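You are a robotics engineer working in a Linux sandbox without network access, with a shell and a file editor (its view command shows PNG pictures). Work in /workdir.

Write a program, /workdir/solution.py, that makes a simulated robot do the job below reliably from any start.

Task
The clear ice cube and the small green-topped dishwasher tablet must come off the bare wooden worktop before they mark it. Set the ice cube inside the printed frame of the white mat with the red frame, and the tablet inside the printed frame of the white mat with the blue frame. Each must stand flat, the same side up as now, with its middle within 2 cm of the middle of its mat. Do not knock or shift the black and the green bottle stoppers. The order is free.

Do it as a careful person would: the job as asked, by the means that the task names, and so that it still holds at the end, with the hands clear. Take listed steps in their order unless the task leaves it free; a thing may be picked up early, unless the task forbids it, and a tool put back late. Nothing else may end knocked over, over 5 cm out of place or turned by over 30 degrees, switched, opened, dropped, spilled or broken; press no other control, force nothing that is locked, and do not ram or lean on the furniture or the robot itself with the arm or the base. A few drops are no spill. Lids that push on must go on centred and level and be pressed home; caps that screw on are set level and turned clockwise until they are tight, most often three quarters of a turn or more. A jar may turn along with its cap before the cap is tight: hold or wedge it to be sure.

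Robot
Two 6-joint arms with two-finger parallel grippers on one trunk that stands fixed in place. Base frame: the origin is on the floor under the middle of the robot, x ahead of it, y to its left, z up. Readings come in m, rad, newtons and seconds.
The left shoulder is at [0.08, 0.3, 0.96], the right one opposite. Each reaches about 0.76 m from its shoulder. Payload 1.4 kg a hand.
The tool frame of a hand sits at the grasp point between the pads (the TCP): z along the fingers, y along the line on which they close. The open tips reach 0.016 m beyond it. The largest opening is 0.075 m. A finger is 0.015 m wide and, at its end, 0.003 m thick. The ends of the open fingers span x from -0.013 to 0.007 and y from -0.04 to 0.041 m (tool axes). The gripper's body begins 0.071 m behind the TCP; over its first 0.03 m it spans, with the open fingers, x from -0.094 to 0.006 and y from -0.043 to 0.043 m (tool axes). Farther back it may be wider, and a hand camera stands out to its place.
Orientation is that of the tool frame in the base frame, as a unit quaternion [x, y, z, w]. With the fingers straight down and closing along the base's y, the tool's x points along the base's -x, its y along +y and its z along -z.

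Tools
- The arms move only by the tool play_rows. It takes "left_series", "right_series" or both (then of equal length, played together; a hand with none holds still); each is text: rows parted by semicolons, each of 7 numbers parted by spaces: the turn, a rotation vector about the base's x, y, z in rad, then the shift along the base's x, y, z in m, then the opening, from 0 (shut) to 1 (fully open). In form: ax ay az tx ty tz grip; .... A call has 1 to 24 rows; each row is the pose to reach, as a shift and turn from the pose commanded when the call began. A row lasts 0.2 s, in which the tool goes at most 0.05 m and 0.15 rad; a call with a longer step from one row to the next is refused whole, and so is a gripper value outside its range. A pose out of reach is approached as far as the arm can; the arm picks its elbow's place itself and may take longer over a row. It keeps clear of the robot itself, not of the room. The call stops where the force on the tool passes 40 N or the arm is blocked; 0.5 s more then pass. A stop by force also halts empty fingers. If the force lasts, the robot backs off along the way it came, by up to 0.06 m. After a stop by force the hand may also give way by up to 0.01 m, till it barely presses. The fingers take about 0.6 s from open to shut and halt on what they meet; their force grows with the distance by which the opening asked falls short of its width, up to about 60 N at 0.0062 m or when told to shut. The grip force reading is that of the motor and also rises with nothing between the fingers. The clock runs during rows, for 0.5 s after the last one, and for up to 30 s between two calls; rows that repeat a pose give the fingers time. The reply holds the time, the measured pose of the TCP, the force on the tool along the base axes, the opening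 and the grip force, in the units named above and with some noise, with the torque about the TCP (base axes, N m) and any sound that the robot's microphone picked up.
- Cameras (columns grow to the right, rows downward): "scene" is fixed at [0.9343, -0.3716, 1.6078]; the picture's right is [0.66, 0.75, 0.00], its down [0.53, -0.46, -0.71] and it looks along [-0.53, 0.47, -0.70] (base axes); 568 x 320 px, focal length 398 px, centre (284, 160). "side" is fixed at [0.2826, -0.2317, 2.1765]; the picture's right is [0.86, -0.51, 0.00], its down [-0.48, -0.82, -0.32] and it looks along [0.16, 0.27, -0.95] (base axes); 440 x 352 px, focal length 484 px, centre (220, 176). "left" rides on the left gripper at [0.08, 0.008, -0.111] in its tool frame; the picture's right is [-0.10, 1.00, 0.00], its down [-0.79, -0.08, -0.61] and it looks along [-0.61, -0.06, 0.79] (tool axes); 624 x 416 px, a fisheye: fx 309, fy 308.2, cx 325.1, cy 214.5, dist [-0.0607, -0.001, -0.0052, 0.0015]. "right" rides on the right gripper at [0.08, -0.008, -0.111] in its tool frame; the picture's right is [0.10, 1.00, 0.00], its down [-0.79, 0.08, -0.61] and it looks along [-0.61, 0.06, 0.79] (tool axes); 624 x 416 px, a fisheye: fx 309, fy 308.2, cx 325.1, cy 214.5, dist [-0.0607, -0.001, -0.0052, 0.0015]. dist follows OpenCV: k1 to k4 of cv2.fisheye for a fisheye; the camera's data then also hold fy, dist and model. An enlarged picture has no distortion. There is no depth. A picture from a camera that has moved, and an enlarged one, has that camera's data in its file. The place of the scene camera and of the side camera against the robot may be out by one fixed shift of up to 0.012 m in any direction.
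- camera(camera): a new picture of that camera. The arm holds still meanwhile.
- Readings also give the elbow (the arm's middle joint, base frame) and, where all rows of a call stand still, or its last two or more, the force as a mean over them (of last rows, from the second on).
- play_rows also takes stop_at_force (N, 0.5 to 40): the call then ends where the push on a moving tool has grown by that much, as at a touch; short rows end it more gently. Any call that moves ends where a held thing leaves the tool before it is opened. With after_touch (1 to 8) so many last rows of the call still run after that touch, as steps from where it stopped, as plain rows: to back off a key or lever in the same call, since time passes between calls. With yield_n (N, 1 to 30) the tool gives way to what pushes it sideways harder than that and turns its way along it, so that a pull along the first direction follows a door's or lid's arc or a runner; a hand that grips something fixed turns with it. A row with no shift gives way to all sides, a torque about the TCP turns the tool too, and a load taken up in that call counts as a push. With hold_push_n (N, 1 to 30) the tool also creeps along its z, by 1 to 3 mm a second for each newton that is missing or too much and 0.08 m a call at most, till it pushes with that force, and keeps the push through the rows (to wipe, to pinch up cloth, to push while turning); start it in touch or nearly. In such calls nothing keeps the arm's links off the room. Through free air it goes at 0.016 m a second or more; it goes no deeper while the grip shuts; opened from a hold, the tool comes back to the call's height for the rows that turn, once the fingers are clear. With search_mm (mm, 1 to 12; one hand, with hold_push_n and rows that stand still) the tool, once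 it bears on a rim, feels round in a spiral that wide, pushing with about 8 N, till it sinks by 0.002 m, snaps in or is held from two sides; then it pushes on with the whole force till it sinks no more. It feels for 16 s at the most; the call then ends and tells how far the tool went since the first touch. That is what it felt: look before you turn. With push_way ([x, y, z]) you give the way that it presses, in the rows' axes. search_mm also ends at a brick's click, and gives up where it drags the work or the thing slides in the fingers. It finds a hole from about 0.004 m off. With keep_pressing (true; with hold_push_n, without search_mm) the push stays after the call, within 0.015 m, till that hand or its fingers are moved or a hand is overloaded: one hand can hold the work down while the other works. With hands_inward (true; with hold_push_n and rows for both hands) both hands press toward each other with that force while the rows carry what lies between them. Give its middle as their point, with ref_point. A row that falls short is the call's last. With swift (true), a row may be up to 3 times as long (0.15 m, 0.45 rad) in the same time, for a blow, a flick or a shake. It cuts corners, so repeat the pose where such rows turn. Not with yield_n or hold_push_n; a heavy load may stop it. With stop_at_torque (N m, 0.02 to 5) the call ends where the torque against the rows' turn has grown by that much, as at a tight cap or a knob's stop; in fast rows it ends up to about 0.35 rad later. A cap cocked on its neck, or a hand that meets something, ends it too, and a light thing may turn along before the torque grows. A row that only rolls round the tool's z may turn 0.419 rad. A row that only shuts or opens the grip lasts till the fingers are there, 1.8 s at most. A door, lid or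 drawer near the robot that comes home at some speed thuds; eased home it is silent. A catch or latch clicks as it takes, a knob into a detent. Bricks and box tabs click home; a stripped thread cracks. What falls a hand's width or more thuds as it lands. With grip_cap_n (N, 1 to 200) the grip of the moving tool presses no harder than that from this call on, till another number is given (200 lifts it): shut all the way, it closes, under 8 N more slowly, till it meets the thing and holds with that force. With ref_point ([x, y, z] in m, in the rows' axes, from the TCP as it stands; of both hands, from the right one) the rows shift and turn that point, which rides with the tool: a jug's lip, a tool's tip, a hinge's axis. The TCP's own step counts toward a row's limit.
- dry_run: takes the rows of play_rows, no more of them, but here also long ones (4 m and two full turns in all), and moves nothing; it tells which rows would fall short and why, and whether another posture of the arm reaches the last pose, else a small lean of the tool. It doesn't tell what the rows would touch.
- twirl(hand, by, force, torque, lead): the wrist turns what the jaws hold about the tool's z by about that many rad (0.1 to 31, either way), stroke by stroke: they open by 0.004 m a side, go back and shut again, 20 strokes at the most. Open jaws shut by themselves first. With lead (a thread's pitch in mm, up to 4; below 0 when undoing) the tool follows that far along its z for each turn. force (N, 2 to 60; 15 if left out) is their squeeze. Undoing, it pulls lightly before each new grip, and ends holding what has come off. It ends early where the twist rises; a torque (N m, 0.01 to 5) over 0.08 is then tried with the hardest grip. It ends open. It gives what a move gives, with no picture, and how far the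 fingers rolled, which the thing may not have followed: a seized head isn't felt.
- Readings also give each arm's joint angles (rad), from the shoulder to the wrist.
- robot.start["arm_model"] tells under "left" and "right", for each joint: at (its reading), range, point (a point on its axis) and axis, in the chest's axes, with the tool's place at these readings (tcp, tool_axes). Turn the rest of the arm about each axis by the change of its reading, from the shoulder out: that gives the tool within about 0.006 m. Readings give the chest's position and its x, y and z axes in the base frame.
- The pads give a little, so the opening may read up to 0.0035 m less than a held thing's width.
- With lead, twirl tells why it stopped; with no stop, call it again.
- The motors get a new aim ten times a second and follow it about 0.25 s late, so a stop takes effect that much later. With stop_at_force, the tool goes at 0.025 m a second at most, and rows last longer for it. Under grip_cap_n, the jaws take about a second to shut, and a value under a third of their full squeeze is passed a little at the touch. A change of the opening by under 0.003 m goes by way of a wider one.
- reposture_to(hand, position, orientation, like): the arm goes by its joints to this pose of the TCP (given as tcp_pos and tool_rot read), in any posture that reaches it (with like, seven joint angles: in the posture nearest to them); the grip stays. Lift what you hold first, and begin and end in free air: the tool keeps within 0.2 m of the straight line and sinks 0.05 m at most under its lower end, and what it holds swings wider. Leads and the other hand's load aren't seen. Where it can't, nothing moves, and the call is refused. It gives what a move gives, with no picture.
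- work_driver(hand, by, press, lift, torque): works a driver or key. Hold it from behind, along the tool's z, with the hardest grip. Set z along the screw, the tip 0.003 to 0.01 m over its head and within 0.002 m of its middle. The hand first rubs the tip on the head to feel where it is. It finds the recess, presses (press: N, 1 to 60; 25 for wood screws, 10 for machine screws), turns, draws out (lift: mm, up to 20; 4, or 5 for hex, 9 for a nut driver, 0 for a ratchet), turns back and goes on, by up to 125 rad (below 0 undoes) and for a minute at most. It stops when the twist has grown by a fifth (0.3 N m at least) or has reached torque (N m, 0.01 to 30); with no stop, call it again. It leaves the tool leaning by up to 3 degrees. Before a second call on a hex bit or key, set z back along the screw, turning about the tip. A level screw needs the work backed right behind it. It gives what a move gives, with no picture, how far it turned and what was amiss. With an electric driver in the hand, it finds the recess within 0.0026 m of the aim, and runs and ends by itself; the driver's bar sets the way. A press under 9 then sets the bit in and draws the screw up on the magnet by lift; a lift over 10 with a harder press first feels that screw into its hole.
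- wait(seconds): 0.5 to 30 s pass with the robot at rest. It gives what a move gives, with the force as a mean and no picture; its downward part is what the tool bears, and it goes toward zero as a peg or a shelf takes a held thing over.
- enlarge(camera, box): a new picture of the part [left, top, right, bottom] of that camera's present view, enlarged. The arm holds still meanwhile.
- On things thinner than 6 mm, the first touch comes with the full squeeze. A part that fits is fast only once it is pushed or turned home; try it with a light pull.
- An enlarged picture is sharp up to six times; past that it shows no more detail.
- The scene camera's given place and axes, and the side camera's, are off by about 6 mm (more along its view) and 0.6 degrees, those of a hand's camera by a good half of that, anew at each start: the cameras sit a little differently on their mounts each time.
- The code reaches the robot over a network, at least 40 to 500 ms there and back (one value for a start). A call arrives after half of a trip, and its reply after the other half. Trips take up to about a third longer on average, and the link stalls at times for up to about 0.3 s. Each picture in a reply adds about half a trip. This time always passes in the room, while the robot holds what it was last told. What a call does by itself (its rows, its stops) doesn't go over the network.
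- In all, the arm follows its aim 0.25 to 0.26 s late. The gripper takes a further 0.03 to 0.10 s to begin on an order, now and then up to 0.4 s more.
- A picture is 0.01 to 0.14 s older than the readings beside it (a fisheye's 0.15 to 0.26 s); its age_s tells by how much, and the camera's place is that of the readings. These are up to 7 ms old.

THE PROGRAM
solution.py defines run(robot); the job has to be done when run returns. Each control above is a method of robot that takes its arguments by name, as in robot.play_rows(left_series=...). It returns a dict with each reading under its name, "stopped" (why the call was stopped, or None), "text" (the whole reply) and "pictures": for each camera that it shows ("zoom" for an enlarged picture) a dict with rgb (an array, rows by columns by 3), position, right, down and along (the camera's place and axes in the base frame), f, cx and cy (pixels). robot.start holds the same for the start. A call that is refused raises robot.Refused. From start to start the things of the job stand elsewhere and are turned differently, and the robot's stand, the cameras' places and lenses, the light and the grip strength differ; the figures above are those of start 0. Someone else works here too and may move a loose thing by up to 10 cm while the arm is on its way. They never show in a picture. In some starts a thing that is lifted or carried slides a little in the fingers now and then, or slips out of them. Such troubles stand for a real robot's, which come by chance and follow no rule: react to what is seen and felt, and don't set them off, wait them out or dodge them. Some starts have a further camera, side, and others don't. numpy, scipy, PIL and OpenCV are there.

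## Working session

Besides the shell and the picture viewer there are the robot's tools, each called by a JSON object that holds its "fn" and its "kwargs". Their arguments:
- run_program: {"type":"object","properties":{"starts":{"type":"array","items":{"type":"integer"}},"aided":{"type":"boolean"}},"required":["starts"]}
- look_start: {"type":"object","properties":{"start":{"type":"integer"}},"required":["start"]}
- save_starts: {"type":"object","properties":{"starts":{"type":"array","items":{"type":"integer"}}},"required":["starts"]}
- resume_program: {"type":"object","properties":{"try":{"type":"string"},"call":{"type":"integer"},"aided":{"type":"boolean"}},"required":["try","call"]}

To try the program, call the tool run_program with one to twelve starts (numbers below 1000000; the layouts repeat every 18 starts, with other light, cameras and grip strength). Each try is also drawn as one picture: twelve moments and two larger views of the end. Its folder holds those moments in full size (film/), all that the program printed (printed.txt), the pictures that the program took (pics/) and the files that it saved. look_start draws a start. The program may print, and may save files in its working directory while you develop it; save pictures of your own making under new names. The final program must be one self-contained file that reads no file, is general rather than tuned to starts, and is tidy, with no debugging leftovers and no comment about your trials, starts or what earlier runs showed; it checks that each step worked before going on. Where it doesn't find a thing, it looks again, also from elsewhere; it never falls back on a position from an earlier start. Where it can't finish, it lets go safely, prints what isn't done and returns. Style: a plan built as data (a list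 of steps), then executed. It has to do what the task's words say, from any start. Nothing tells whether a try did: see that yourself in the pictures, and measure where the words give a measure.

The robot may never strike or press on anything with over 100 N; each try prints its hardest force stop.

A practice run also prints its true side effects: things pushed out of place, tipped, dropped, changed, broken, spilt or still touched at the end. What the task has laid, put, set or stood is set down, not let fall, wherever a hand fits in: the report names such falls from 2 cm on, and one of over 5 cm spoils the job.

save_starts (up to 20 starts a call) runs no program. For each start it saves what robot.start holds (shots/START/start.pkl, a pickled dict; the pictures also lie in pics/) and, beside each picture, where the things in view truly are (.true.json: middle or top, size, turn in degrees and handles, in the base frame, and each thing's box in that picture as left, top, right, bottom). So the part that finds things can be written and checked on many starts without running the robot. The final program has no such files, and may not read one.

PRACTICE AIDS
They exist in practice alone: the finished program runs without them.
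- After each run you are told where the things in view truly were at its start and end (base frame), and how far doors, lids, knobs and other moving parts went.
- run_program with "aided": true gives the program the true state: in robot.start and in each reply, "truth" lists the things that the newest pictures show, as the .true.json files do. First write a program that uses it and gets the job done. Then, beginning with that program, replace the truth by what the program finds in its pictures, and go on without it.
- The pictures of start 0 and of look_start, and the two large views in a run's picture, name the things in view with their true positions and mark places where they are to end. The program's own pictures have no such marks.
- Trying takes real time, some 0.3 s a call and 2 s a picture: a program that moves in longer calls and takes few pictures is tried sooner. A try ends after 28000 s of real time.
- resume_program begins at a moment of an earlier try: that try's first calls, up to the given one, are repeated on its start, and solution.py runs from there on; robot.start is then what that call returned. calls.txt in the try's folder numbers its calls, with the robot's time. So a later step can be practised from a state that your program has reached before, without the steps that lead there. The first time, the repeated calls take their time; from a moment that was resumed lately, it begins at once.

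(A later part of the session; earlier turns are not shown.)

View /workdir/v/scene0.png

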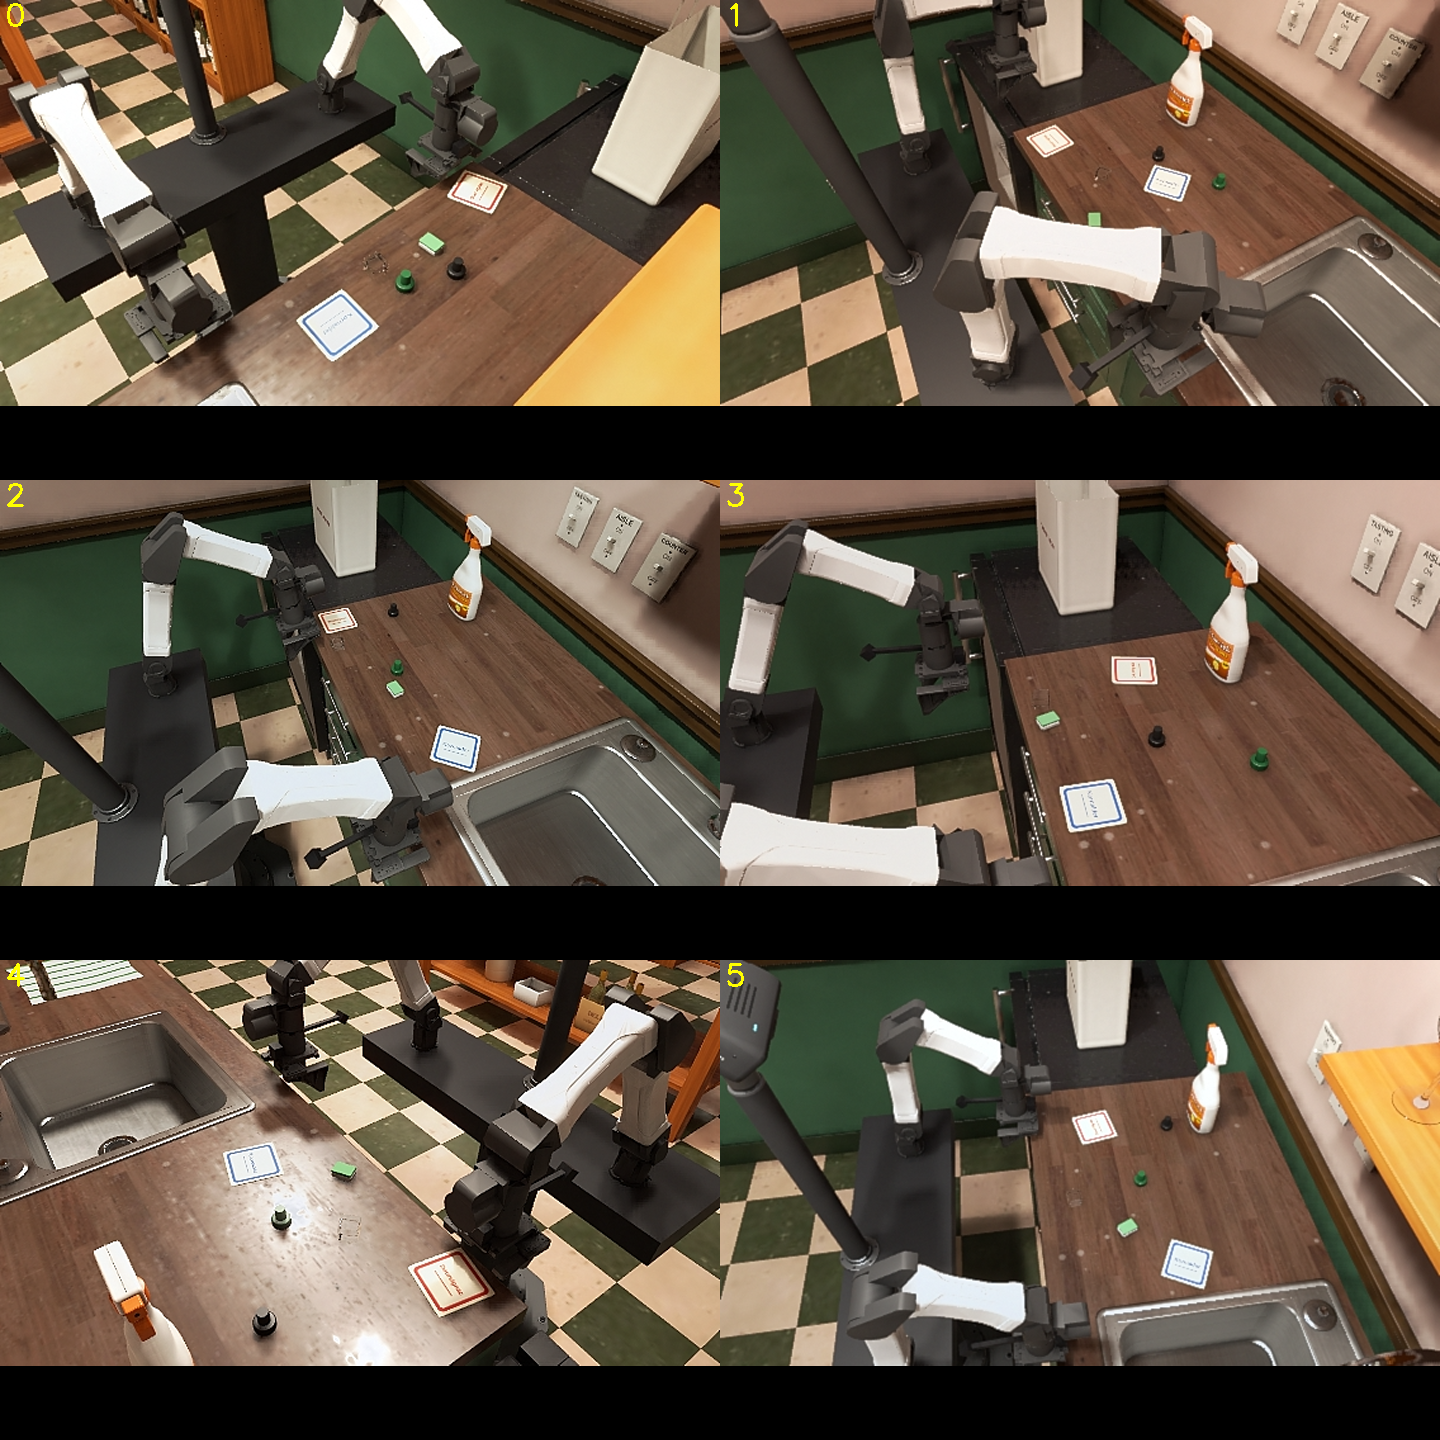

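View /workdir/v/scene1.png

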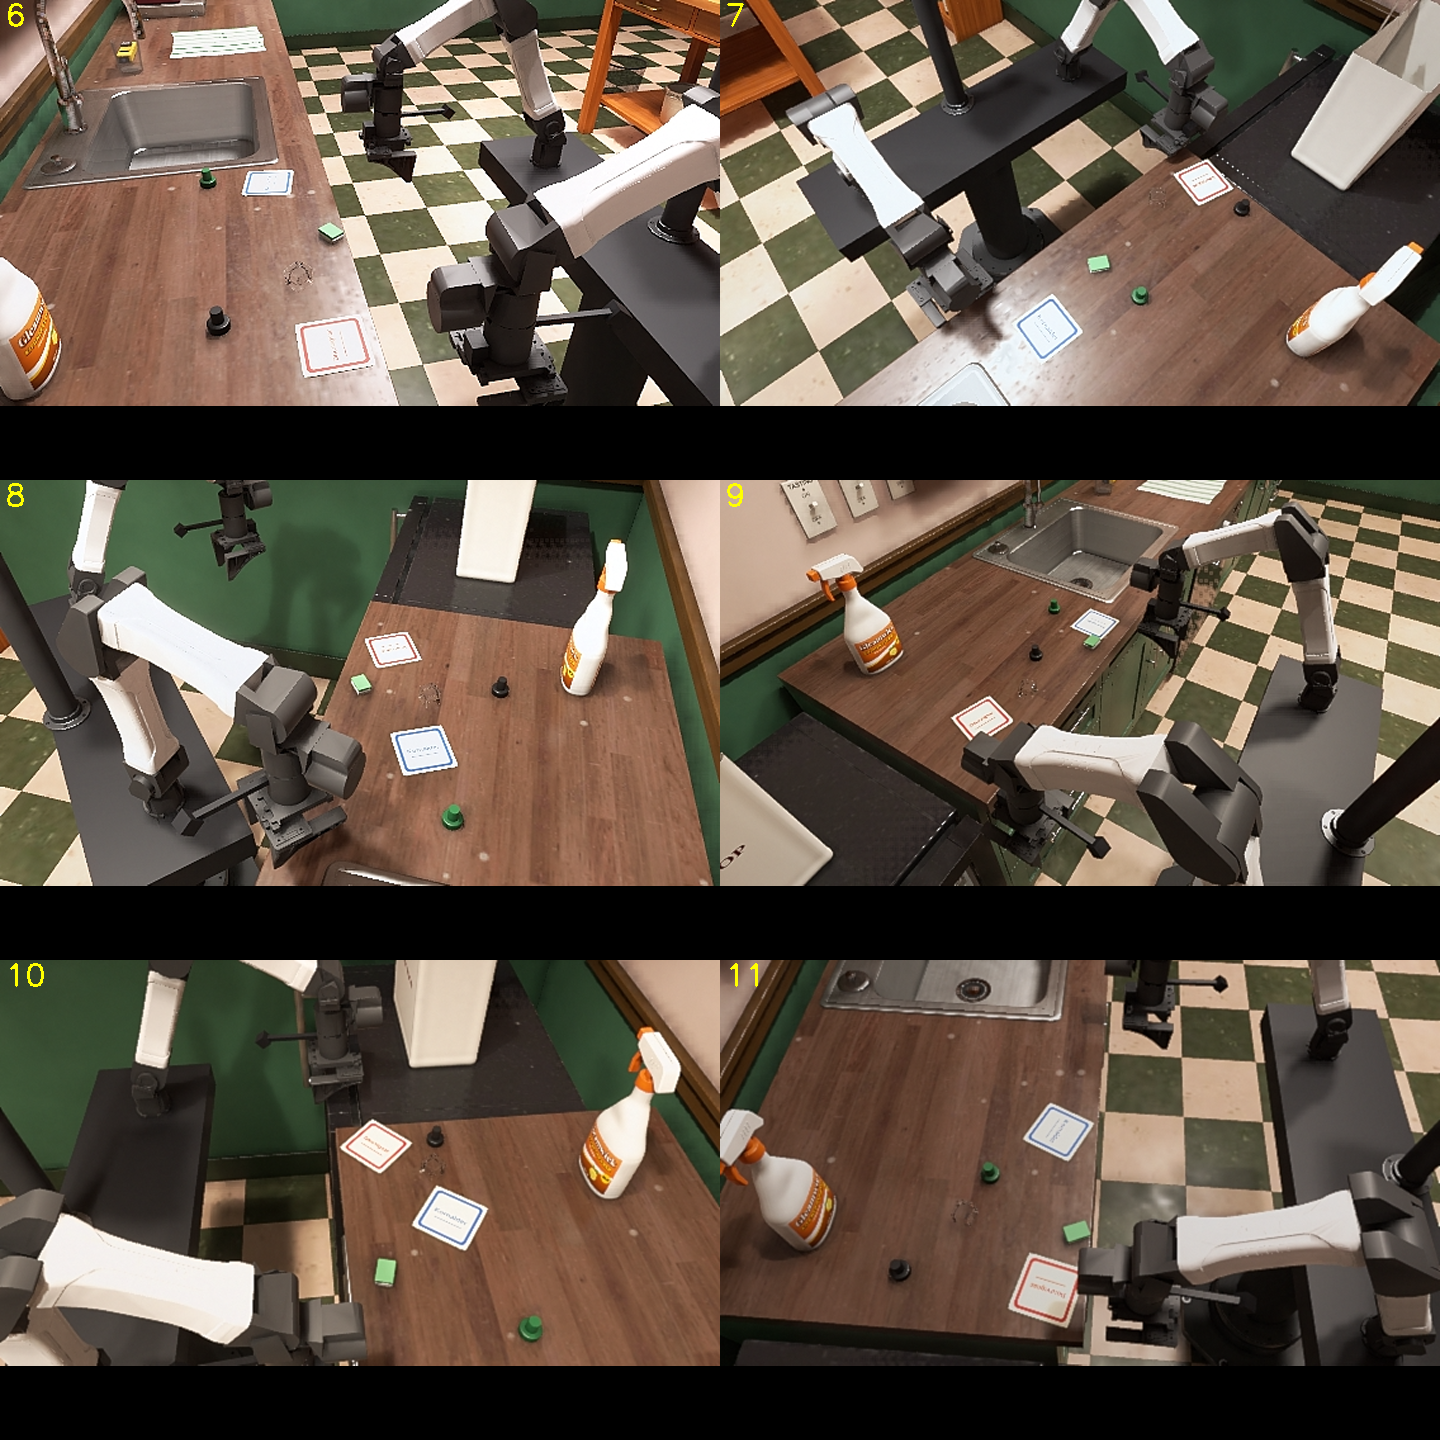

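View /workdir/v/scene2.png

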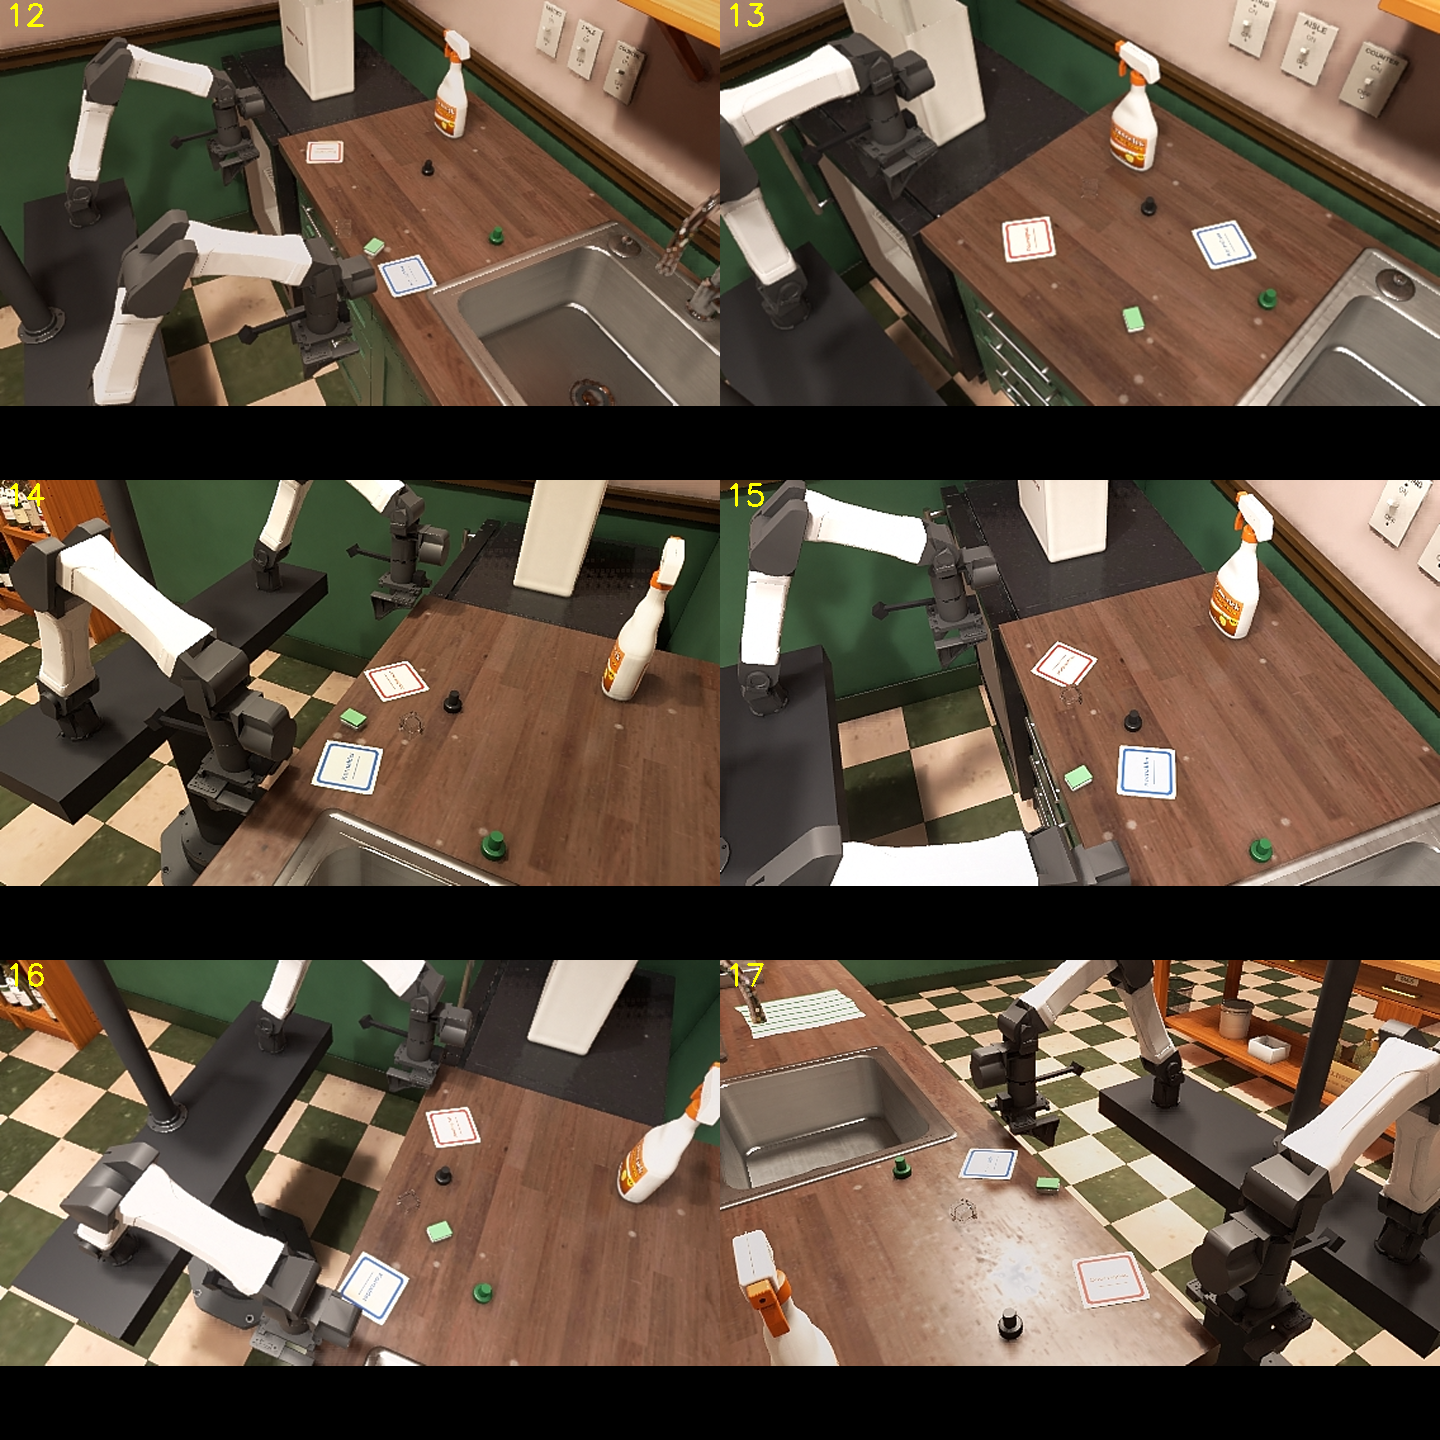

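```bash
cd /workdir; cat > solution.py <<'E'
import numpy as np, pickle, os
def proj(p,X):
    d=np.array(X)-p['position']
    return np.array([p['cx']+p['f']*d@p['right']/(d@p['along']),p['cy']+p['f']*d@p['down']/(d@p['along'])])
def run(robot):
    s=robot.start
    print(os.getcwd(), [k for k in s], [a for a in dir(robot) if not a.startswith('_')])
    print(s['truth'])
    log=[]
    tr=s['truth']
    things=tr if isinstance(tr,list) else tr.get('things',tr)
    ice=[t for t in things if t['name']=='ice cube'][0]
    for cam in ('scene','side'):
        if cam not in s['pictures']: continue
        p=s['pictures'][cam]; h,w=p['rgb'].shape[:2]
        u=proj(p,ice['centre'])
        for k in (3,6):
            l=int(np.clip(u[0]-w/k/2,0,w-w/k)); t=int(np.clip(u[1]-h/k/2,0,h-h/k))
            r=robot.enlarge(camera=cam,box=[l,t,int(l+w/k),int(t+h/k)])
            print(r['text']); z=r['pictures']['zoom']; print([l,t,int(l+w/k),int(t+h/k)],{a:(b if a!='rgb' else b.shape) for a,b in z.items()})
            log.append(r)
    r=robot.enlarge(camera='left',box=[200,100,400,300])
    print(r['text']); z=r['pictures']['zoom']; print({a:(b if a!='rgb' else b.shape) for a,b in z.items()})
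    r=robot.dry_run(left_series='0 0 0 0 0 0.1 1; 0 -0.7 0 0.2 0 0.1 1; 0 -0.7 0 0.35 0 0.1 1')
    print(r)
    r=robot.play_rows(left_series='0 0 0 0 0 0.04 1; 0 0 0 0 0 0.08 1')
    print({k:v for k,v in r.items() if k!='pictures'}, list(r['pictures']))
    r=robot.camera(camera='left')
    print({k:v for k,v in r.items() if k!='pictures'}, list(r['pictures']))
    pickle.dump(log,open('log.pkl','wb'))
E
```

```text
(no output)
```

{"fn": "run_program", "kwargs": {"starts": [0], "aided": true}}

```text
start 0: the program ran to its end; ended at 3 s after 8 calls; force stops 0; side effects: none; picture: runs/002_start0/film.png
truly, at the start (base frame, m): ice cube middle [0.557, -0.002, 0.926], turned -4.0 degrees; beer mat middle [0.543, 0.287, 0.911], turned 108.0 degrees; dishwasher tablet middle [0.582, 0.11, 0.918], turned -177.0 degrees; beer mat middle [0.594, -0.117, 0.911], turned -91.0 degrees; bottle stopper middle [0.65, 0.099, 0.927], turned -69.0 degrees; bottle stopper middle [0.612, 0.014, 0.927], turned 109.0 degrees; top left service counter drawer middle [0.722, 0.089, 0.779], slid to -0.0 (shut 0.0, open 0.475)
truly, at the end (base frame, m): ice cube middle [0.557, -0.002, 0.926], turned -4.0 degrees; beer mat middle [0.543, 0.287, 0.911], turned 108.0 degrees; dishwasher tablet middle [0.582, 0.11, 0.918], turned -177.0 degrees; beer mat middle [0.594, -0.117, 0.911], turned -91.0 degrees; bottle stopper middle [0.65, 0.099, 0.927], turned -69.0 degrees; bottle stopper middle [0.612, 0.014, 0.927], turned 109.0 degrees; top left service counter drawer middle [0.722, 0.089, 0.779], slid to -0.0 (shut 0.0, open 0.475)
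truly, parts that move: top left service counter drawer slides from 0 (shut) to 475 (open) mm: -0 at the start, -0 to -0 on the way, -0 at the end
 0.1, 'right_joint angles': [-0.002, 0.466, 0.0, 1.63, 1.044, 1.573, -0.003], 'right_elbow': [0.1991, -0.2978, 1.1953], "left joints allow a turn about the tool's z of": [2.094, -2.094], 'chest position': [0.0002, 0.0002, 0.9599], 'chest axes': [[1.0, 0.0, 0.0], [0.0, 1.0, 0.0], [0.0, 0.0, 1.0]], 'truth': [{'name': 'ice cube', 'centre': [0.557, -0.002, 0.926], 'size': [0.032, 0.032, 0.032], 'yaw': -4.0, 'tilt': 0, 'foot_top_z': [0.91, 0.942]}, {'name': 'beer mat', 'centre': [0.543, 0.287, 0.911], 'size': [0.094, 0.094, 0.002], 'yaw': 108.0, 'tilt': 0, 'foot_top_z': [0.91, 0.912]}, {'name': 'dishwasher tablet', 'centre': [0.582, 0.11, 0.918], 'size': [0.038, 0.027, 0.016], 'yaw': -177.0, 'tilt': 0, 'foot_top_z': [0.91, 0.926]}, {'name': 'beer mat', 'centre': [0.594, -0.117, 0.911], 'size': [0.094, 0.094, 0.002], 'yaw': -91.0, 'tilt': 0, 'foot_top_z': [0.91, 0.912]}, {'name': 'bottle stopper', 'centre': [0.65, 0.099, 0.927], 'size': [0.032, 0.032, 0.035], 'yaw': -69.0, 'tilt': 0, 'foot_top_z': [0.91, 0.945]}, {'name': 'bottle stopper', 'centre': [0.612, 0.014, 0.927], 'size': [0.032, 0.032, 0.035], 'yaw': 109.0, 'tilt': 0, 'foot_top_z': [0.91, 0.945]}, {'name': 'top left service counter drawer', 'centre': [0.722, 0.089, 0.779], 'handles': [[0.476, 0.089, 0.796]], 'moves': 'slides', 'axis': [-1.0, 0.0, 0.0], 'now': -0.0, 'shut_open': [0.0, 0.475]}]} []
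{'stopped': None, 'text': 'taken', 'taken': '', 'truth': [{'name': 'ice cube', 'centre': [0.557, -0.002, 0.926], 'size': [0.032, 0.032, 0.032], 'yaw': -4.0, 'tilt': 0, 'foot_top_z': [0.91, 0.942]}, {'name': 'beer mat', 'centre': [0.543, 0.287, 0.911], 'size': [0.094, 0.094, 0.002], 'yaw': 108.0, 'tilt': 0, 'foot_top_z': [0.91, 0.912]}, {'name': 'dishwasher tablet', 'centre': [0.582, 0.11, 0.918], 'size': [0.038, 0.027, 0.016], 'yaw': -177.0, 'tilt': 0, 'foot_top_z': [0.91, 0.926]}, {'name': 'beer mat', 'centre': [0.594, -0.117, 0.911], 'size': [0.094, 0.094, 0.002], 'yaw': -91.0, 'tilt': 0, 'foot_top_z': [0.91, 0.912]}, {'name': 'bottle stopper', 'centre': [0.65, 0.099, 0.927], 'size': [0.032, 0.032, 0.035], 'yaw': -69.0, 'tilt': 0, 'foot_top_z': [0.91, 0.945]}, {'name': 'bottle stopper', 'centre': [0.612, 0.014, 0.927], 'size': [0.032, 0.032, 0.035], 'yaw': 109.0, 'tilt': 0, 'foot_top_z': [0.91, 0.945]}, {'name': 'top left service counter drawer', 'centre': [0.722, 0.089, 0.779], 'handles': [[0.476, 0.089, 0.796]], 'moves': 'slides', 'axis': [-1.0, 0.0, 0.0], 'now': -0.0, 'shut_open': [0.0, 0.475]}]} ['left']
```

```bash
cd /workdir; ls -la runs/002_start0 runs/002_start0/*/; cat runs/002_start0/calls.txt; python3 - <<'E'
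import re
t=open('runs/002_start0/printed.txt').read()
t=re.sub(r"'truth': \[.*?\]\}\]","TRUTH",t)
print(t[:200]); print(t[1400:8000])
E
```

```text
runs/002_start0:
total 3004
drwxr-xr-x 4 agent agent    4096 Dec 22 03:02 .
drwxr-xr-x 3 agent agent    4096 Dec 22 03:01 ..
-rw-r--r-- 1 agent agent     129 Jan  1  1970 calls.txt
drwxr-xr-x 2 agent agent    4096 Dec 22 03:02 film
-rw-r--r-- 1 agent agent 1010250 Jan  1  1970 film.png
-rw-r--r-- 1 agent agent 2026197 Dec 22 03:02 log.pkl
drwxr-xr-x 2 agent agent    4096 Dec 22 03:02 pics
-rw-r--r-- 1 agent agent    8462 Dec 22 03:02 printed.txt
-rw-r--r-- 1 agent agent    1565 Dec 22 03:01 solution.py

runs/002_start0/film/:
total 3656
drwxr-xr-x 2 agent agent   4096 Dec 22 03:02 .
drwxr-xr-x 4 agent agent   4096 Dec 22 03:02 ..
-rw-r--r-- 1 agent agent 309698 Jan  1  1970 00_0s.png
-rw-r--r-- 1 agent agent 309698 Jan  1  1970 01_0s.png
-rw-r--r-- 1 agent agent 309698 Jan  1  1970 02_0s.png
-rw-r--r-- 1 agent agent 309698 Jan  1  1970 03_0s.png
-rw-r--r-- 1 agent agent 309698 Jan  1  1970 04_0s.png
-rw-r--r-- 1 agent agent 309698 Jan  1  1970 05_0s.png
-rw-r--r-- 1 agent agent 310010 Jan  1  1970 06_3s.png
-rw-r--r-- 1 agent agent 310010 Jan  1  1970 07_3s.png
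-rw-r--r-- 1 agent agent 310010 Jan  1  1970 08_3s.png
-rw-r--r-- 1 agent agent 310010 Jan  1  1970 09_3s.png
-rw-r--r-- 1 agent agent 310010 Jan  1  1970 10_3s.png
-rw-r--r-- 1 agent agent 310010 Jan  1  1970 11_3s.png

runs/002_start0/pics/:
total 2816
drwxr-xr-x 2 agent agent   4096 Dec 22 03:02 .
drwxr-xr-x 4 agent agent   4096 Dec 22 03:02 ..
-rw-r--r-- 1 agent agent    275 Jan  1  1970 000_left.json
-rw-r--r-- 1 agent agent 339847 Jan  1  1970 000_left.png
-rw-r--r-- 1 agent agent    276 Jan  1  1970 000_right.json
-rw-r--r-- 1 agent agent 320830 Jan  1  1970 000_right.png
-rw-r--r-- 1 agent agent    195 Jan  1  1970 000_scene.json
-rw-r--r-- 1 agent agent 284762 Jan  1  1970 000_scene.png
-rw-r--r-- 1 agent agent    199 Jan  1  1970 000_side.json
-rw-r--r-- 1 agent agent 241844 Jan  1  1970 000_side.png
-rw-r--r-- 1 agent agent    195 Jan  1  1970 001_zoom.json
-rw-r--r-- 1 agent agent 231035 Jan  1  1970 001_zoom.png
-rw-r--r-- 1 agent agent    198 Jan  1  1970 002_zoom.json
-rw-r--r-- 1 agent agent 217191 Jan  1  1970 002_zoom.png
-rw-r--r-- 1 agent agent    198 Jan  1  1970 003_zoom.json
-rw-r--r-- 1 agent agent 214134 Jan  1  1970 003_zoom.png
-rw-r--r-- 1 agent agent    197 Jan  1  1970 004_zoom.json
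-rw-r--r-- 1 agent agent 179232 Jan  1  1970 004_zoom.png
-rw-r--r-- 1 agent agent    199 Jan  1  1970 005_zoom.json
-rw-r--r-- 1 agent agent 440549 Jan  1  1970 005_zoom.png
-rw-r--r-- 1 agent agent    277 Jan  1  1970 008_left.json
-rw-r--r-- 1 agent agent 340206 Jan  1  1970 008_left.png
1 0.1 s enlarge
2 0.5 s enlarge
3 0.8 s enlarge
4 1.1 s enlarge
5 1.5 s enlarge
6 1.8 s dry_run
7 2.9 s play_rows
8 3.2 s camera
/workdir/runs/002_start0 ['stopped', 'text', 'time', 'left_tcp_pos', 'left_tool_rot', 'left_ft_force', 'left_moment', 'left_gripper_width', 'left_gripper_force', 'left_joint angles', 'left_elbow', 'ri
, 0.796]], 'moves': 'slides', 'axis': [-1.0, 0.0, 0.0], 'now': -0.0, 'shut_open': [0.0, 0.475]}]
3.01 times; it has an f, cx and cy of its own
[202, 159, 391, 265] {'position': array([ 0.9343, -0.3716,  1.6078]), 'right': array([0.6598, 0.7515, 0.    ]), 'down': array([ 0.5285, -0.464 , -0.711 ]), 'along': array([-0.5343,  0.4691, -0.7032]), 'f': 1196.3, 'cx': 246.4, 'cy': 3.7, 'age_s': 0.026, 'rgb': (320, 568, 3)}
6.04 times; it has an f, cx and cy of its own
[250, 186, 344, 239] {'position': array([ 0.9343, -0.3716,  1.6078]), 'right': array([0.6598, 0.7515, 0.    ]), 'down': array([ 0.5285, -0.464 , -0.711 ]), 'along': array([-0.5343,  0.4691, -0.7032]), 'f': 2403.3, 'cx': 205.5, 'cy': -157.0, 'age_s': 0.022, 'rgb': (320, 568, 3)}
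3.01 times; it has an f, cx and cy of its own
[191, 145, 337, 262] {'position': array([ 0.2826, -0.2317,  2.1765]), 'right': array([ 0.8615, -0.5077,  0.    ]), 'down': array([-0.4816, -0.8172, -0.3166]), 'along': array([ 0.1607,  0.2727, -0.9486]), 'f': 1454.8, 'cx': 87.6, 'cy': 93.3, 'age_s': 0.054, 'rgb': (352, 440, 3)}
6.03 times; it has an f, cx and cy of its own
[228, 175, 301, 233] {'position': array([ 0.2826, -0.2317,  2.1765]), 'right': array([ 0.8615, -0.5077,  0.    ]), 'down': array([-0.4816, -0.8172, -0.3166]), 'along': array([ 0.1607,  0.2727, -0.9486]), 'f': 2914.6, 'cx': -48.2, 'cy': 7.2, 'age_s': 0.05, 'rgb': (352, 440, 3)}
2.76 times; it has an f, cx and cy of its own
{'position': array([0.3163, 0.3056, 0.9956]), 'right': array([ 0.1083,  0.9941, -0.0063]), 'down': array([ 0.7828, -0.0813,  0.617 ]), 'along': array([ 0.6129, -0.0717, -0.7869]), 'f': 852.7, 'cx': 396.6, 'cy': 361.6, 'age_s': 0.214, 'rgb': (624, 624, 3)}
{'stopped': None, 'text': "left hand would fall short: row 3 (row 3: the arm can't take that pose from this posture; short by 0.087 m and 0.0 rad; no clear posture reaches the last pose from here)", 'left hand would fall short': "row 3 (row 3: the arm can't take that pose from this posture; short by 0.087 m and 0.0 rad; no clear posture reaches the last pose from here)", TRUTH, 'pictures': {}}
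{'stopped': None, 'text': "time: 2.9\nleft_tcp_pos: [0.3949, 0.2961, 0.9613]\nleft_tool_rot: [0.006, 1.0, -0.003, -0.005]\nleft_ft_force: [-2.7, -0.2, -2.9]\nleft_moment: [-0.01, -0.02, -0.03]\nleft_gripper_width: 0.0751\nleft_gripper_force: 0.0\nleft_joint angles: [0.009, 0.426, 0.0, 1.382, 1.344, 1.564, -0.003]\nleft_elbow: [0.1882, 0.2976, 1.1979]\nright_tcp_pos: [0.3968, -0.3009, 0.8845]\nright_tool_rot: [-0.001, 1.0, -0.001, 0.0]\nright_ft_force: [0.0, 0.2, 0.8]\nright_moment: [0.03, 0.02, -0.02]\nright_gripper_width: 0.0751\nright_gripper_force: 0.1\nright_joint angles: [-0.002, 0.466, 0.0, 1.63, 1.044, 1.573, -0.003]\nright_elbow: [0.1991, -0.2978, 1.1953]\nleft joints allow a turn about the tool's z of: [2.094, -2.094]\nchest position: [0.0002, 0.0002, 0.9599]\nchest axes: [[1.0, 0.0, 0.0], [0.0, 1.0, 0.0], [0.0, 0.0, 1.0]]", 'time': 2.9, 'left_tcp_pos': [0.3949, 0.2961, 0.9613], 'left_tool_rot': [0.006, 1.0, -0.003, -0.005], 'left_ft_force': [-2.7, -0.2, -2.9], 'left_moment': [-0.01, -0.02, -0.03], 'left_gripper_width': 0.0751, 'left_gripper_force': 0.0, 'left_joint angles': [0.009, 0.426, 0.0, 1.382, 1.344, 1.564, -0.003], 'left_elbow': [0.1882, 0.2976, 1.1979], 'right_tcp_pos': [0.3968, -0.3009, 0.8845], 'right_tool_rot': [-0.001, 1.0, -0.001, 0.0], 'right_ft_force': [0.0, 0.2, 0.8], 'right_moment': [0.03, 0.02, -0.02], 'right_gripper_width': 0.0751, 'right_gripper_force': 0.1, 'right_joint angles': [-0.002, 0.466, 0.0, 1.63, 1.044, 1.573, -0.003], 'right_elbow': [0.1991, -0.2978, 1.1953], "left joints allow a turn about the tool's z of": [2.094, -2.094], 'chest position': [0.0002, 0.0002, 0.9599], 'chest axes': [[1.0, 0.0, 0.0], [0.0, 1.0, 0.0], [0.0, 0.0, 1.0]], TRUTH} []
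{'stopped': None, 'text': 'taken', 'taken': '', TRUTH} ['left']
```

```bash
cd /workdir; python3 -c "
import cv2,numpy as np
a=[cv2.imread(f'runs/002_start0/pics/00{i}_zoom.png') for i in (1,2,3,4)]
c=np.zeros((680,1140,3),np.uint8)
c[:320,:568]=a[0];c[:320,570:1138]=a[1];c[325:677,:440]=a[2];c[325:677,570:1010]=a[3]
cv2.imwrite('v/a.png',c)"
```

```text
(no output)
```

View /workdir/v/a.png

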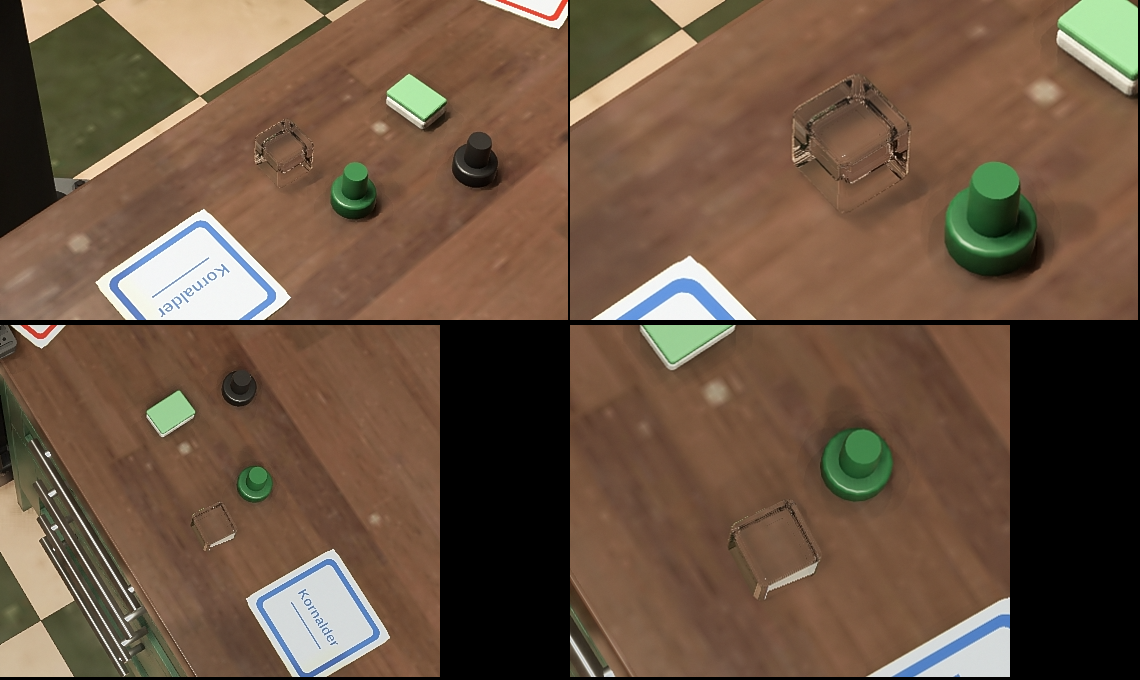

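View /workdir/runs/002_start0/film.png

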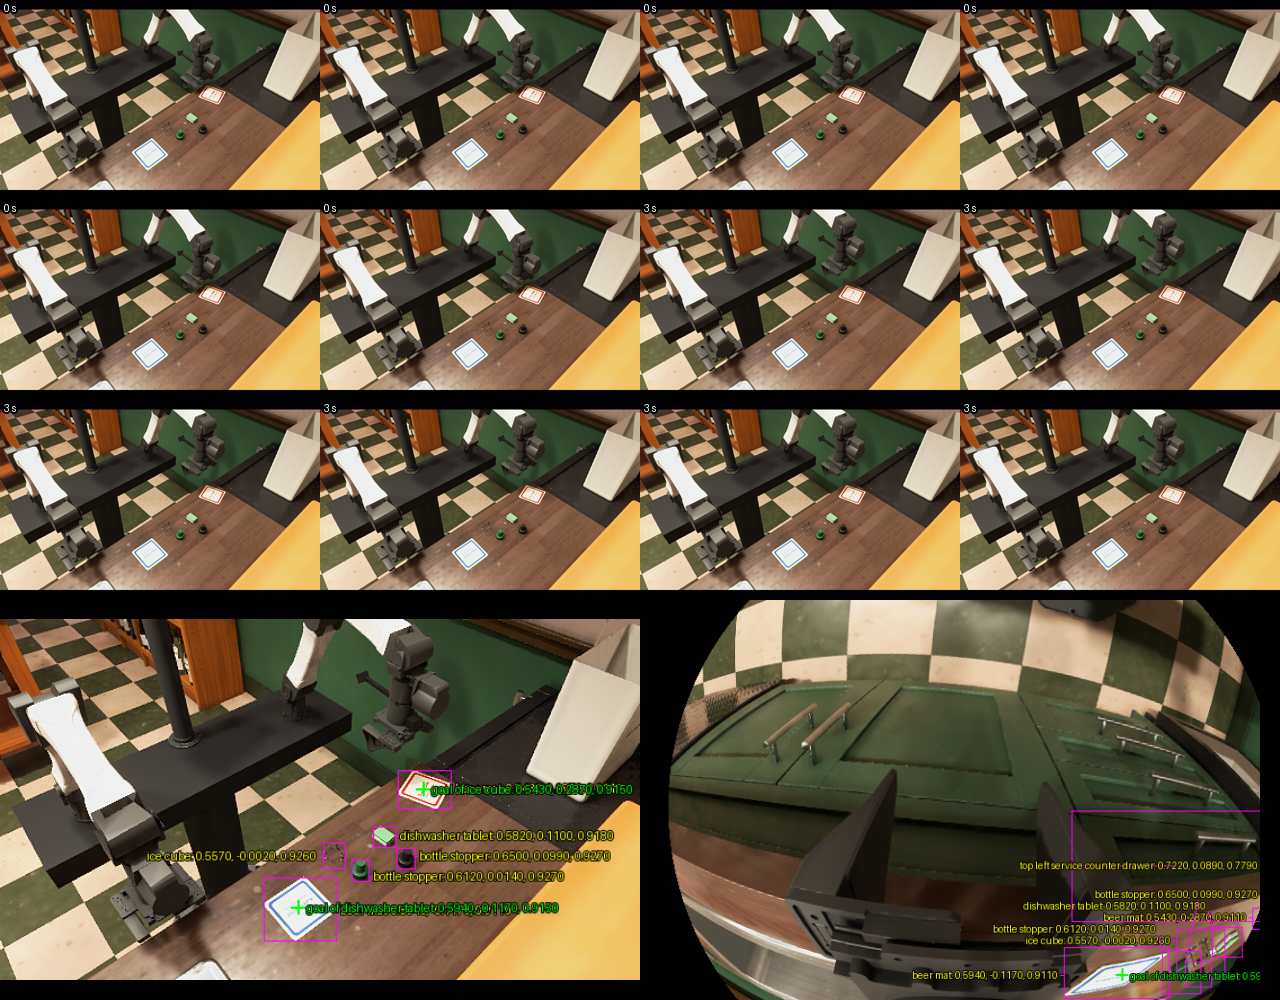

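```bash
cd /workdir; cat > lib.py <<'E'
import numpy as np, cv2, pickle, json
from scipy.spatial.transform import Rotation as Rot
Z=np.array([0,0,1.0])
def unit(v): return v/np.linalg.norm(v)
def tool_frame(heading,lean):
    ch,sh,c,s=np.cos(heading),np.sin(heading),np.cos(lean),np.sin(lean)
    return np.array([[-c*ch,-sh,s*ch],[-c*sh,ch,s*sh],[-s,0,-c]])
class Model:
    def __init__(s,start,side):
        m=start['arm_model'][side]; s.m=m
        s.c=np.array(start['chest position'])
        s.P=np.array(m['point'])+s.c; s.A=np.array(m['axis']); s.q0=np.array(m['at']); s.lim=np.array(m['range'])
        s.tcp=np.array(m['tcp'])+s.c; s.R=Rot.from_matrix(np.array(m['tool_axes']).T).as_matrix()
    def fk(s,q):
        R=np.eye(3);t=np.zeros(3)
        for i in range(7):
            if i==2: continue
            r=Rot.from_rotvec(unit(s.A[i])*(q[i]-s.q0[i])).as_matrix()
            t=t+R@(s.P[i]-r@s.P[i]); R=R@r
        return R@s.tcp+t,R@s.R
def rays(p,uv):
    uv=np.asarray(uv,float)
    x=(uv[...,0]-p['cx'])/p['f']; y=(uv[...,1]-p['cy'])/p.get('fy',p['f'])
    if p.get('model')=='fisheye':
        r=np.hypot(x,y)+1e-12; t=r.copy(); k=p['dist']
        for _ in range(12):
            t2=t*t; t=r/(1+t2*(k[0]+t2*(k[1]+t2*(k[2]+t2*k[3]))))
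        d=np.stack([x/r*np.sin(t),y/r*np.sin(t),np.cos(t)],-1)
    else:
        d=np.stack([x,y,np.ones_like(x)],-1); d/=np.linalg.norm(d,axis=-1,keepdims=True)
    return d@np.array([p['right'],p['down'],p['along']])
def proj(p,X):
    d=(np.asarray(X,float)-p['position'])@np.array([p['right'],p['down'],p['along']]).T
    if p.get('model')=='fisheye':
        r=np.hypot(d[...,0],d[...,1])+1e-12; t=np.arctan2(r,d[...,2]); k=p['dist']; t2=t*t
        s=t*(1+t2*(k[0]+t2*(k[1]+t2*(k[2]+t2*k[3]))))/r
    else: s=1/np.maximum(d[...,2],1e-6)
    return np.stack([p['cx']+p['f']*d[...,0]*s,p['cy']+p.get('fy',p['f'])*d[...,1]*s],-1)
class Hand:
    def __init__(s,robot,side,log): s.robot=robot;s.side=side;s.r=robot.start;s.grip=1.0;s.log=log
    @property
    def pos(s): return np.array(s.r[s.side+'_tcp_pos'])
    @property
    def R(s): return Rot.from_quat(s.r[s.side+'_tool_rot']).as_matrix()
    def go(s,pos=None,R=None,grip=None,step=0.03,hold=1,**kw):
        dp=np.zeros(3) if pos is None else np.array(pos)-s.pos
        dr=np.zeros(3) if R is None else Rot.from_matrix(R@s.R.T).as_rotvec()
        return s.rel(dp,dr,grip,step,hold,**kw)
    def rel(s,dp,dr=np.zeros(3),grip=None,step=0.03,hold=1,**kw):
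        if grip is not None: s.grip=grip
        dp=np.array(dp,float);dr=np.array(dr,float)
        n=int(min(24-hold,max(1,np.ceil(max(np.linalg.norm(dp)/step,np.linalg.norm(dr)/0.12)))))
        rows=[np.r_[dr*min(i,n)/n,dp*min(i,n)/n,s.grip] for i in range(1,n+1+hold)]
        s.r=s.robot.play_rows(**{s.side+'_series':'; '.join(' '.join('%.5f'%v for v in r) for r in rows)},**kw)
        s.log.append(('move',s.side,s.r))
        return s.r
    def show(s,tag=''):
        R=s.R; 
        print(tag,s.r['time'],'pos',s.pos,'lean %.1f head %.1f roll %.1f'%(np.degrees(np.arccos(-R[2,2])),np.degrees(np.arctan2(-R[0,1],R[1,1])),np.degrees(np.arcsin(R[2,1]))),'F',s.r[s.side+'_ft_force'],'w',s.r[s.side+'_gripper_width'],s.r[s.side+'_gripper_force'],'q',s.r[s.side+'_joint angles'],s.r['stopped'])
    def pic(s,cam=None,tag=''):
        r=s.robot.camera(camera=cam or s.side); s.log.append(('pic',cam or s.side,r,s.r,tag)); return r['pictures'][cam or s.side]
    def zoom(s,cam,X,k):
        p=s.robot.start['pictures'][cam]; h,w=p['rgb'].shape[:2]
        u=proj(p,X); l=int(np.clip(u[0]-w/k/2,0,w-w/k)); t=int(np.clip(u[1]-h/k/2,0,h-h/k))
        r=s.robot.enlarge(camera=cam,box=[l,t,int(l+w/k),int(t+h/k)]); s.log.append(('zoom',cam,r,s.r,'')); return r['pictures']['zoom']
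E
cat > solution.py <<'E'
import sys; sys.path.insert(0,'/workdir')
from lib import *
def run(robot):
    log=[]; h=Hand(robot,'left',log); d=np.radians
    h.go(h.pos+[-0.02,0,0.12]); h.show('up')
    for lean,p in ((20,[0.5,0.24,1.05]),(40,[0.6,0.2,1.05]),(45,[0.66,0.26,1.0]),(70,[0.74,0.29,1.03])):
        hd=np.arctan2(p[1]-0.3,p[0]-0.06)
        for k in range(3):
            h.go(p,tool_frame(hd,d(lean))); h.show(str(p))
        h.pic()
    h.zoom('scene',h.pos+[-0.07,0,-0.02],2.5)
    for k in range(12):
        h.rel([0,0,-0.008],step=0.004,stop_at_force=15); h.show('down')
        if h.r['stopped']: break
    h.pic(); h.zoom('scene',h.pos+[-0.07,0,0],2);h.zoom('scene',h.pos+[-0.12,0,-0.02],5); h.zoom('side',h.pos+[-0.07,0,0],3)
    h.rel([0,0,0.08]); h.show()
    pickle.dump(log,open('log.pkl','wb'))
E
python3 -c "
from lib import *
s=pickle.load(open('shots/3/start.pkl','rb'))
m=Model(s,'left')
print(m.fk([0.009, 0.426, 0.0, 1.382, 1.344, 1.564, -0.003]))
"
```

```text
(array([0.39454938, 0.29592157, 0.96139612]), array([[-0.99987414,  0.01186411, -0.01053283],
       [ 0.01193617,  0.99990561, -0.00680499],
       [ 0.0104511 , -0.00692985, -0.99992137]]))
```

{"fn": "run_program", "kwargs": {"starts": [3], "aided": true}}

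```text
start 3: the program ran to its end; ended at 23 s after 24 calls; force stops 0; side effects: none; picture: runs/003_start3/film.png
truly, at the start (base frame, m): ice cube middle [0.619, 0.181, 0.926], turned 76.0 degrees; beer mat middle [0.836, 0.244, 0.911], turned 73.0 degrees; dishwasher tablet middle [0.621, 0.127, 0.918], turned 14.0 degrees; beer mat middle [0.647, -0.082, 0.911], turned -94.0 degrees; bottle stopper middle [0.802, 0.027, 0.927], turned 28.0 degrees; bottle stopper middle [0.955, -0.073, 0.927], turned -96.0 degrees
truly, at the end (base frame, m): ice cube middle [0.619, 0.181, 0.926], turned 76.0 degrees; beer mat middle [0.836, 0.244, 0.911], turned 73.0 degrees; dishwasher tablet middle [0.621, 0.127, 0.918], turned 14.0 degrees; beer mat middle [0.647, -0.082, 0.911], turned -94.0 degrees; bottle stopper middle [0.802, 0.027, 0.927], turned 28.0 degrees; bottle stopper middle [0.955, -0.073, 0.927], turned -96.0 degrees; spray bottle trigger middle [1.02, 0.237, 1.135], turned to -0.0 degrees (shut 0.0, open 20.0); spray bottle middle [1.02, 0.2, 1.045], turned -90.0 degrees; top left service counter drawer middle [0.822, 0.089, 0.779], slid to -0.0 (shut 0.0, open 0.475); paper bag middle [0.82, 0.68, 1.025]
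truly, parts that move: top left service counter drawer slides from 0 (shut) to 475 (open) mm: -0 at the start, -0 to -0 on the way, -0 at the end; spray bottle trigger turns from 0 (shut) to 20 (open) degrees: -0 at the start, -0 to -0 on the way, -0 at the end; second left service counter drawer slides from 0 (shut) to 475 (open) mm: 0 at the start, 0 to 0 on the way, 0 at the end
68, 0.0, 1.299, 1.489, 1.58, -0.005] None
[0.5, 0.24, 1.05] 3.7 pos [0.4965 0.244  1.0557] lean 21.3 head -7.0 roll -0.2 F [-7.2, 1.7, -3.1] w 0.0752 0.0 q [0.126, 0.618, 0.0, 0.696, 1.459, 1.569, 0.003] None
[0.5, 0.24, 1.05] 4.8 pos [0.5024 0.2389 1.0501] lean 20.1 head -8.0 roll 0.0 F [-9.4, 1.4, -5.9] w 0.0752 0.0 q [0.136, 0.684, 0.0, 0.602, 1.503, 1.569, -0.003] None
[0.5, 0.24, 1.05] 5.9 pos [0.5018 0.2388 1.0481] lean 19.8 head -8.0 roll 0.0 F [1.8, 0.4, 2.2] w 0.0752 0.1 q [0.136, 0.684, 0.0, 0.613, 1.501, 1.569, -0.003] None
[0.6, 0.2, 1.05] 8.0 pos [0.5974 0.2022 1.0528] lean 39.6 head -10.3 roll 0.1 F [-7.0, 1.8, -3.3] w 0.0752 0.1 q [0.18, 0.768, 0.0, 0.562, 1.122, 1.571, 0.0] None
[0.6, 0.2, 1.05] 9.1 pos [0.6017 0.1999 1.048 ] lean 39.9 head -10.5 roll 0.0 F [2.5, 0.3, 2.2] w 0.0752 0.1 q [0.182, 0.77, 0.0, 0.586, 1.089, 1.569, -0.002] None
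[0.6, 0.2, 1.05] 10.2 pos [0.6012 0.1992 1.0472] lean 39.8 head -10.6 roll 0.1 F [4.4, -0.3, 2.1] w 0.0752 0.1 q [0.183, 0.77, 0.0, 0.588, 1.089, 1.569, -0.002] None
[0.66, 0.26, 1.0] 12.2 pos [0.6548 0.2569 1.009 ] lean 45.9 head -4.2 roll 0.0 F [-7.7, 0.3, -1.3] w 0.0752 0.0 q [0.072, 0.808, 0.0, 0.742, 0.791, 1.571, -0.002] None
[0.66, 0.26, 1.0] 13.3 pos [0.6624 0.2614 0.9954] lean 44.9 head -3.7 roll 0.0 F [-8.7, 0.4, -3.5] w 0.0752 0.1 q [0.065, 0.871, 0.0, 0.674, 0.813, 1.569, -0.002] None
[0.66, 0.26, 1.0] 14.5 pos [0.6609 0.2599 0.9989] lean 44.8 head -4.0 roll 0.0 F [4.6, 0.4, 1.6] w 0.0752 0.1 q [0.066, 0.869, 0.0, 0.66, 0.829, 1.571, -0.002] None
[0.74, 0.29, 1.03] 16.5 pos [0.7403 0.2861 1.0244] lean 69.4 head -0.9 roll -0.2 F [7.0, -0.5, 2.7] w 0.0752 0.1 q [0.021, 0.857, 0.0, 0.885, 0.188, 1.574, 0.005] None
[0.74, 0.29, 1.03] 17.6 pos [0.7408 0.2881 1.0245] lean 69.5 head -0.9 roll -0.2 F [1.1, 0.3, -1.3] w 0.0752 0.1 q [0.017, 0.857, 0.0, 0.887, 0.185, 1.574, 0.003] None
[0.74, 0.29, 1.03] 18.8 pos [0.7409 0.2915 1.0288] lean 70.0 head -0.7 roll 0.2 F [2.9, -0.6, -0.6] w 0.0752 0.1 q [0.014, 0.852, 0.0, 0.888, 0.18, 1.573, -0.003] None
down 20.8 pos [0.7403 0.2915 1.0226] lean 69.6 head -0.7 roll 0.2 F [-4.1, 0.1, -1.1] w 0.0752 0.0 q [0.014, 0.848, 0.0, 0.913, 0.164, 1.573, -0.002] stopped in row 3 (left hand): the force on the tool changed by as much as was asked; the commanded pose now lies on the row's line, as far along as the tool got
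 23.4 pos [0.7393 0.2923 1.0978] lean 70.9 head -0.7 roll 0.2 F [-4.5, -0.3, 0.3] w 0.0752 0.0 q [0.012, 1.023, 0.0, 0.29, 0.592, 1.573, -0.003] None
```

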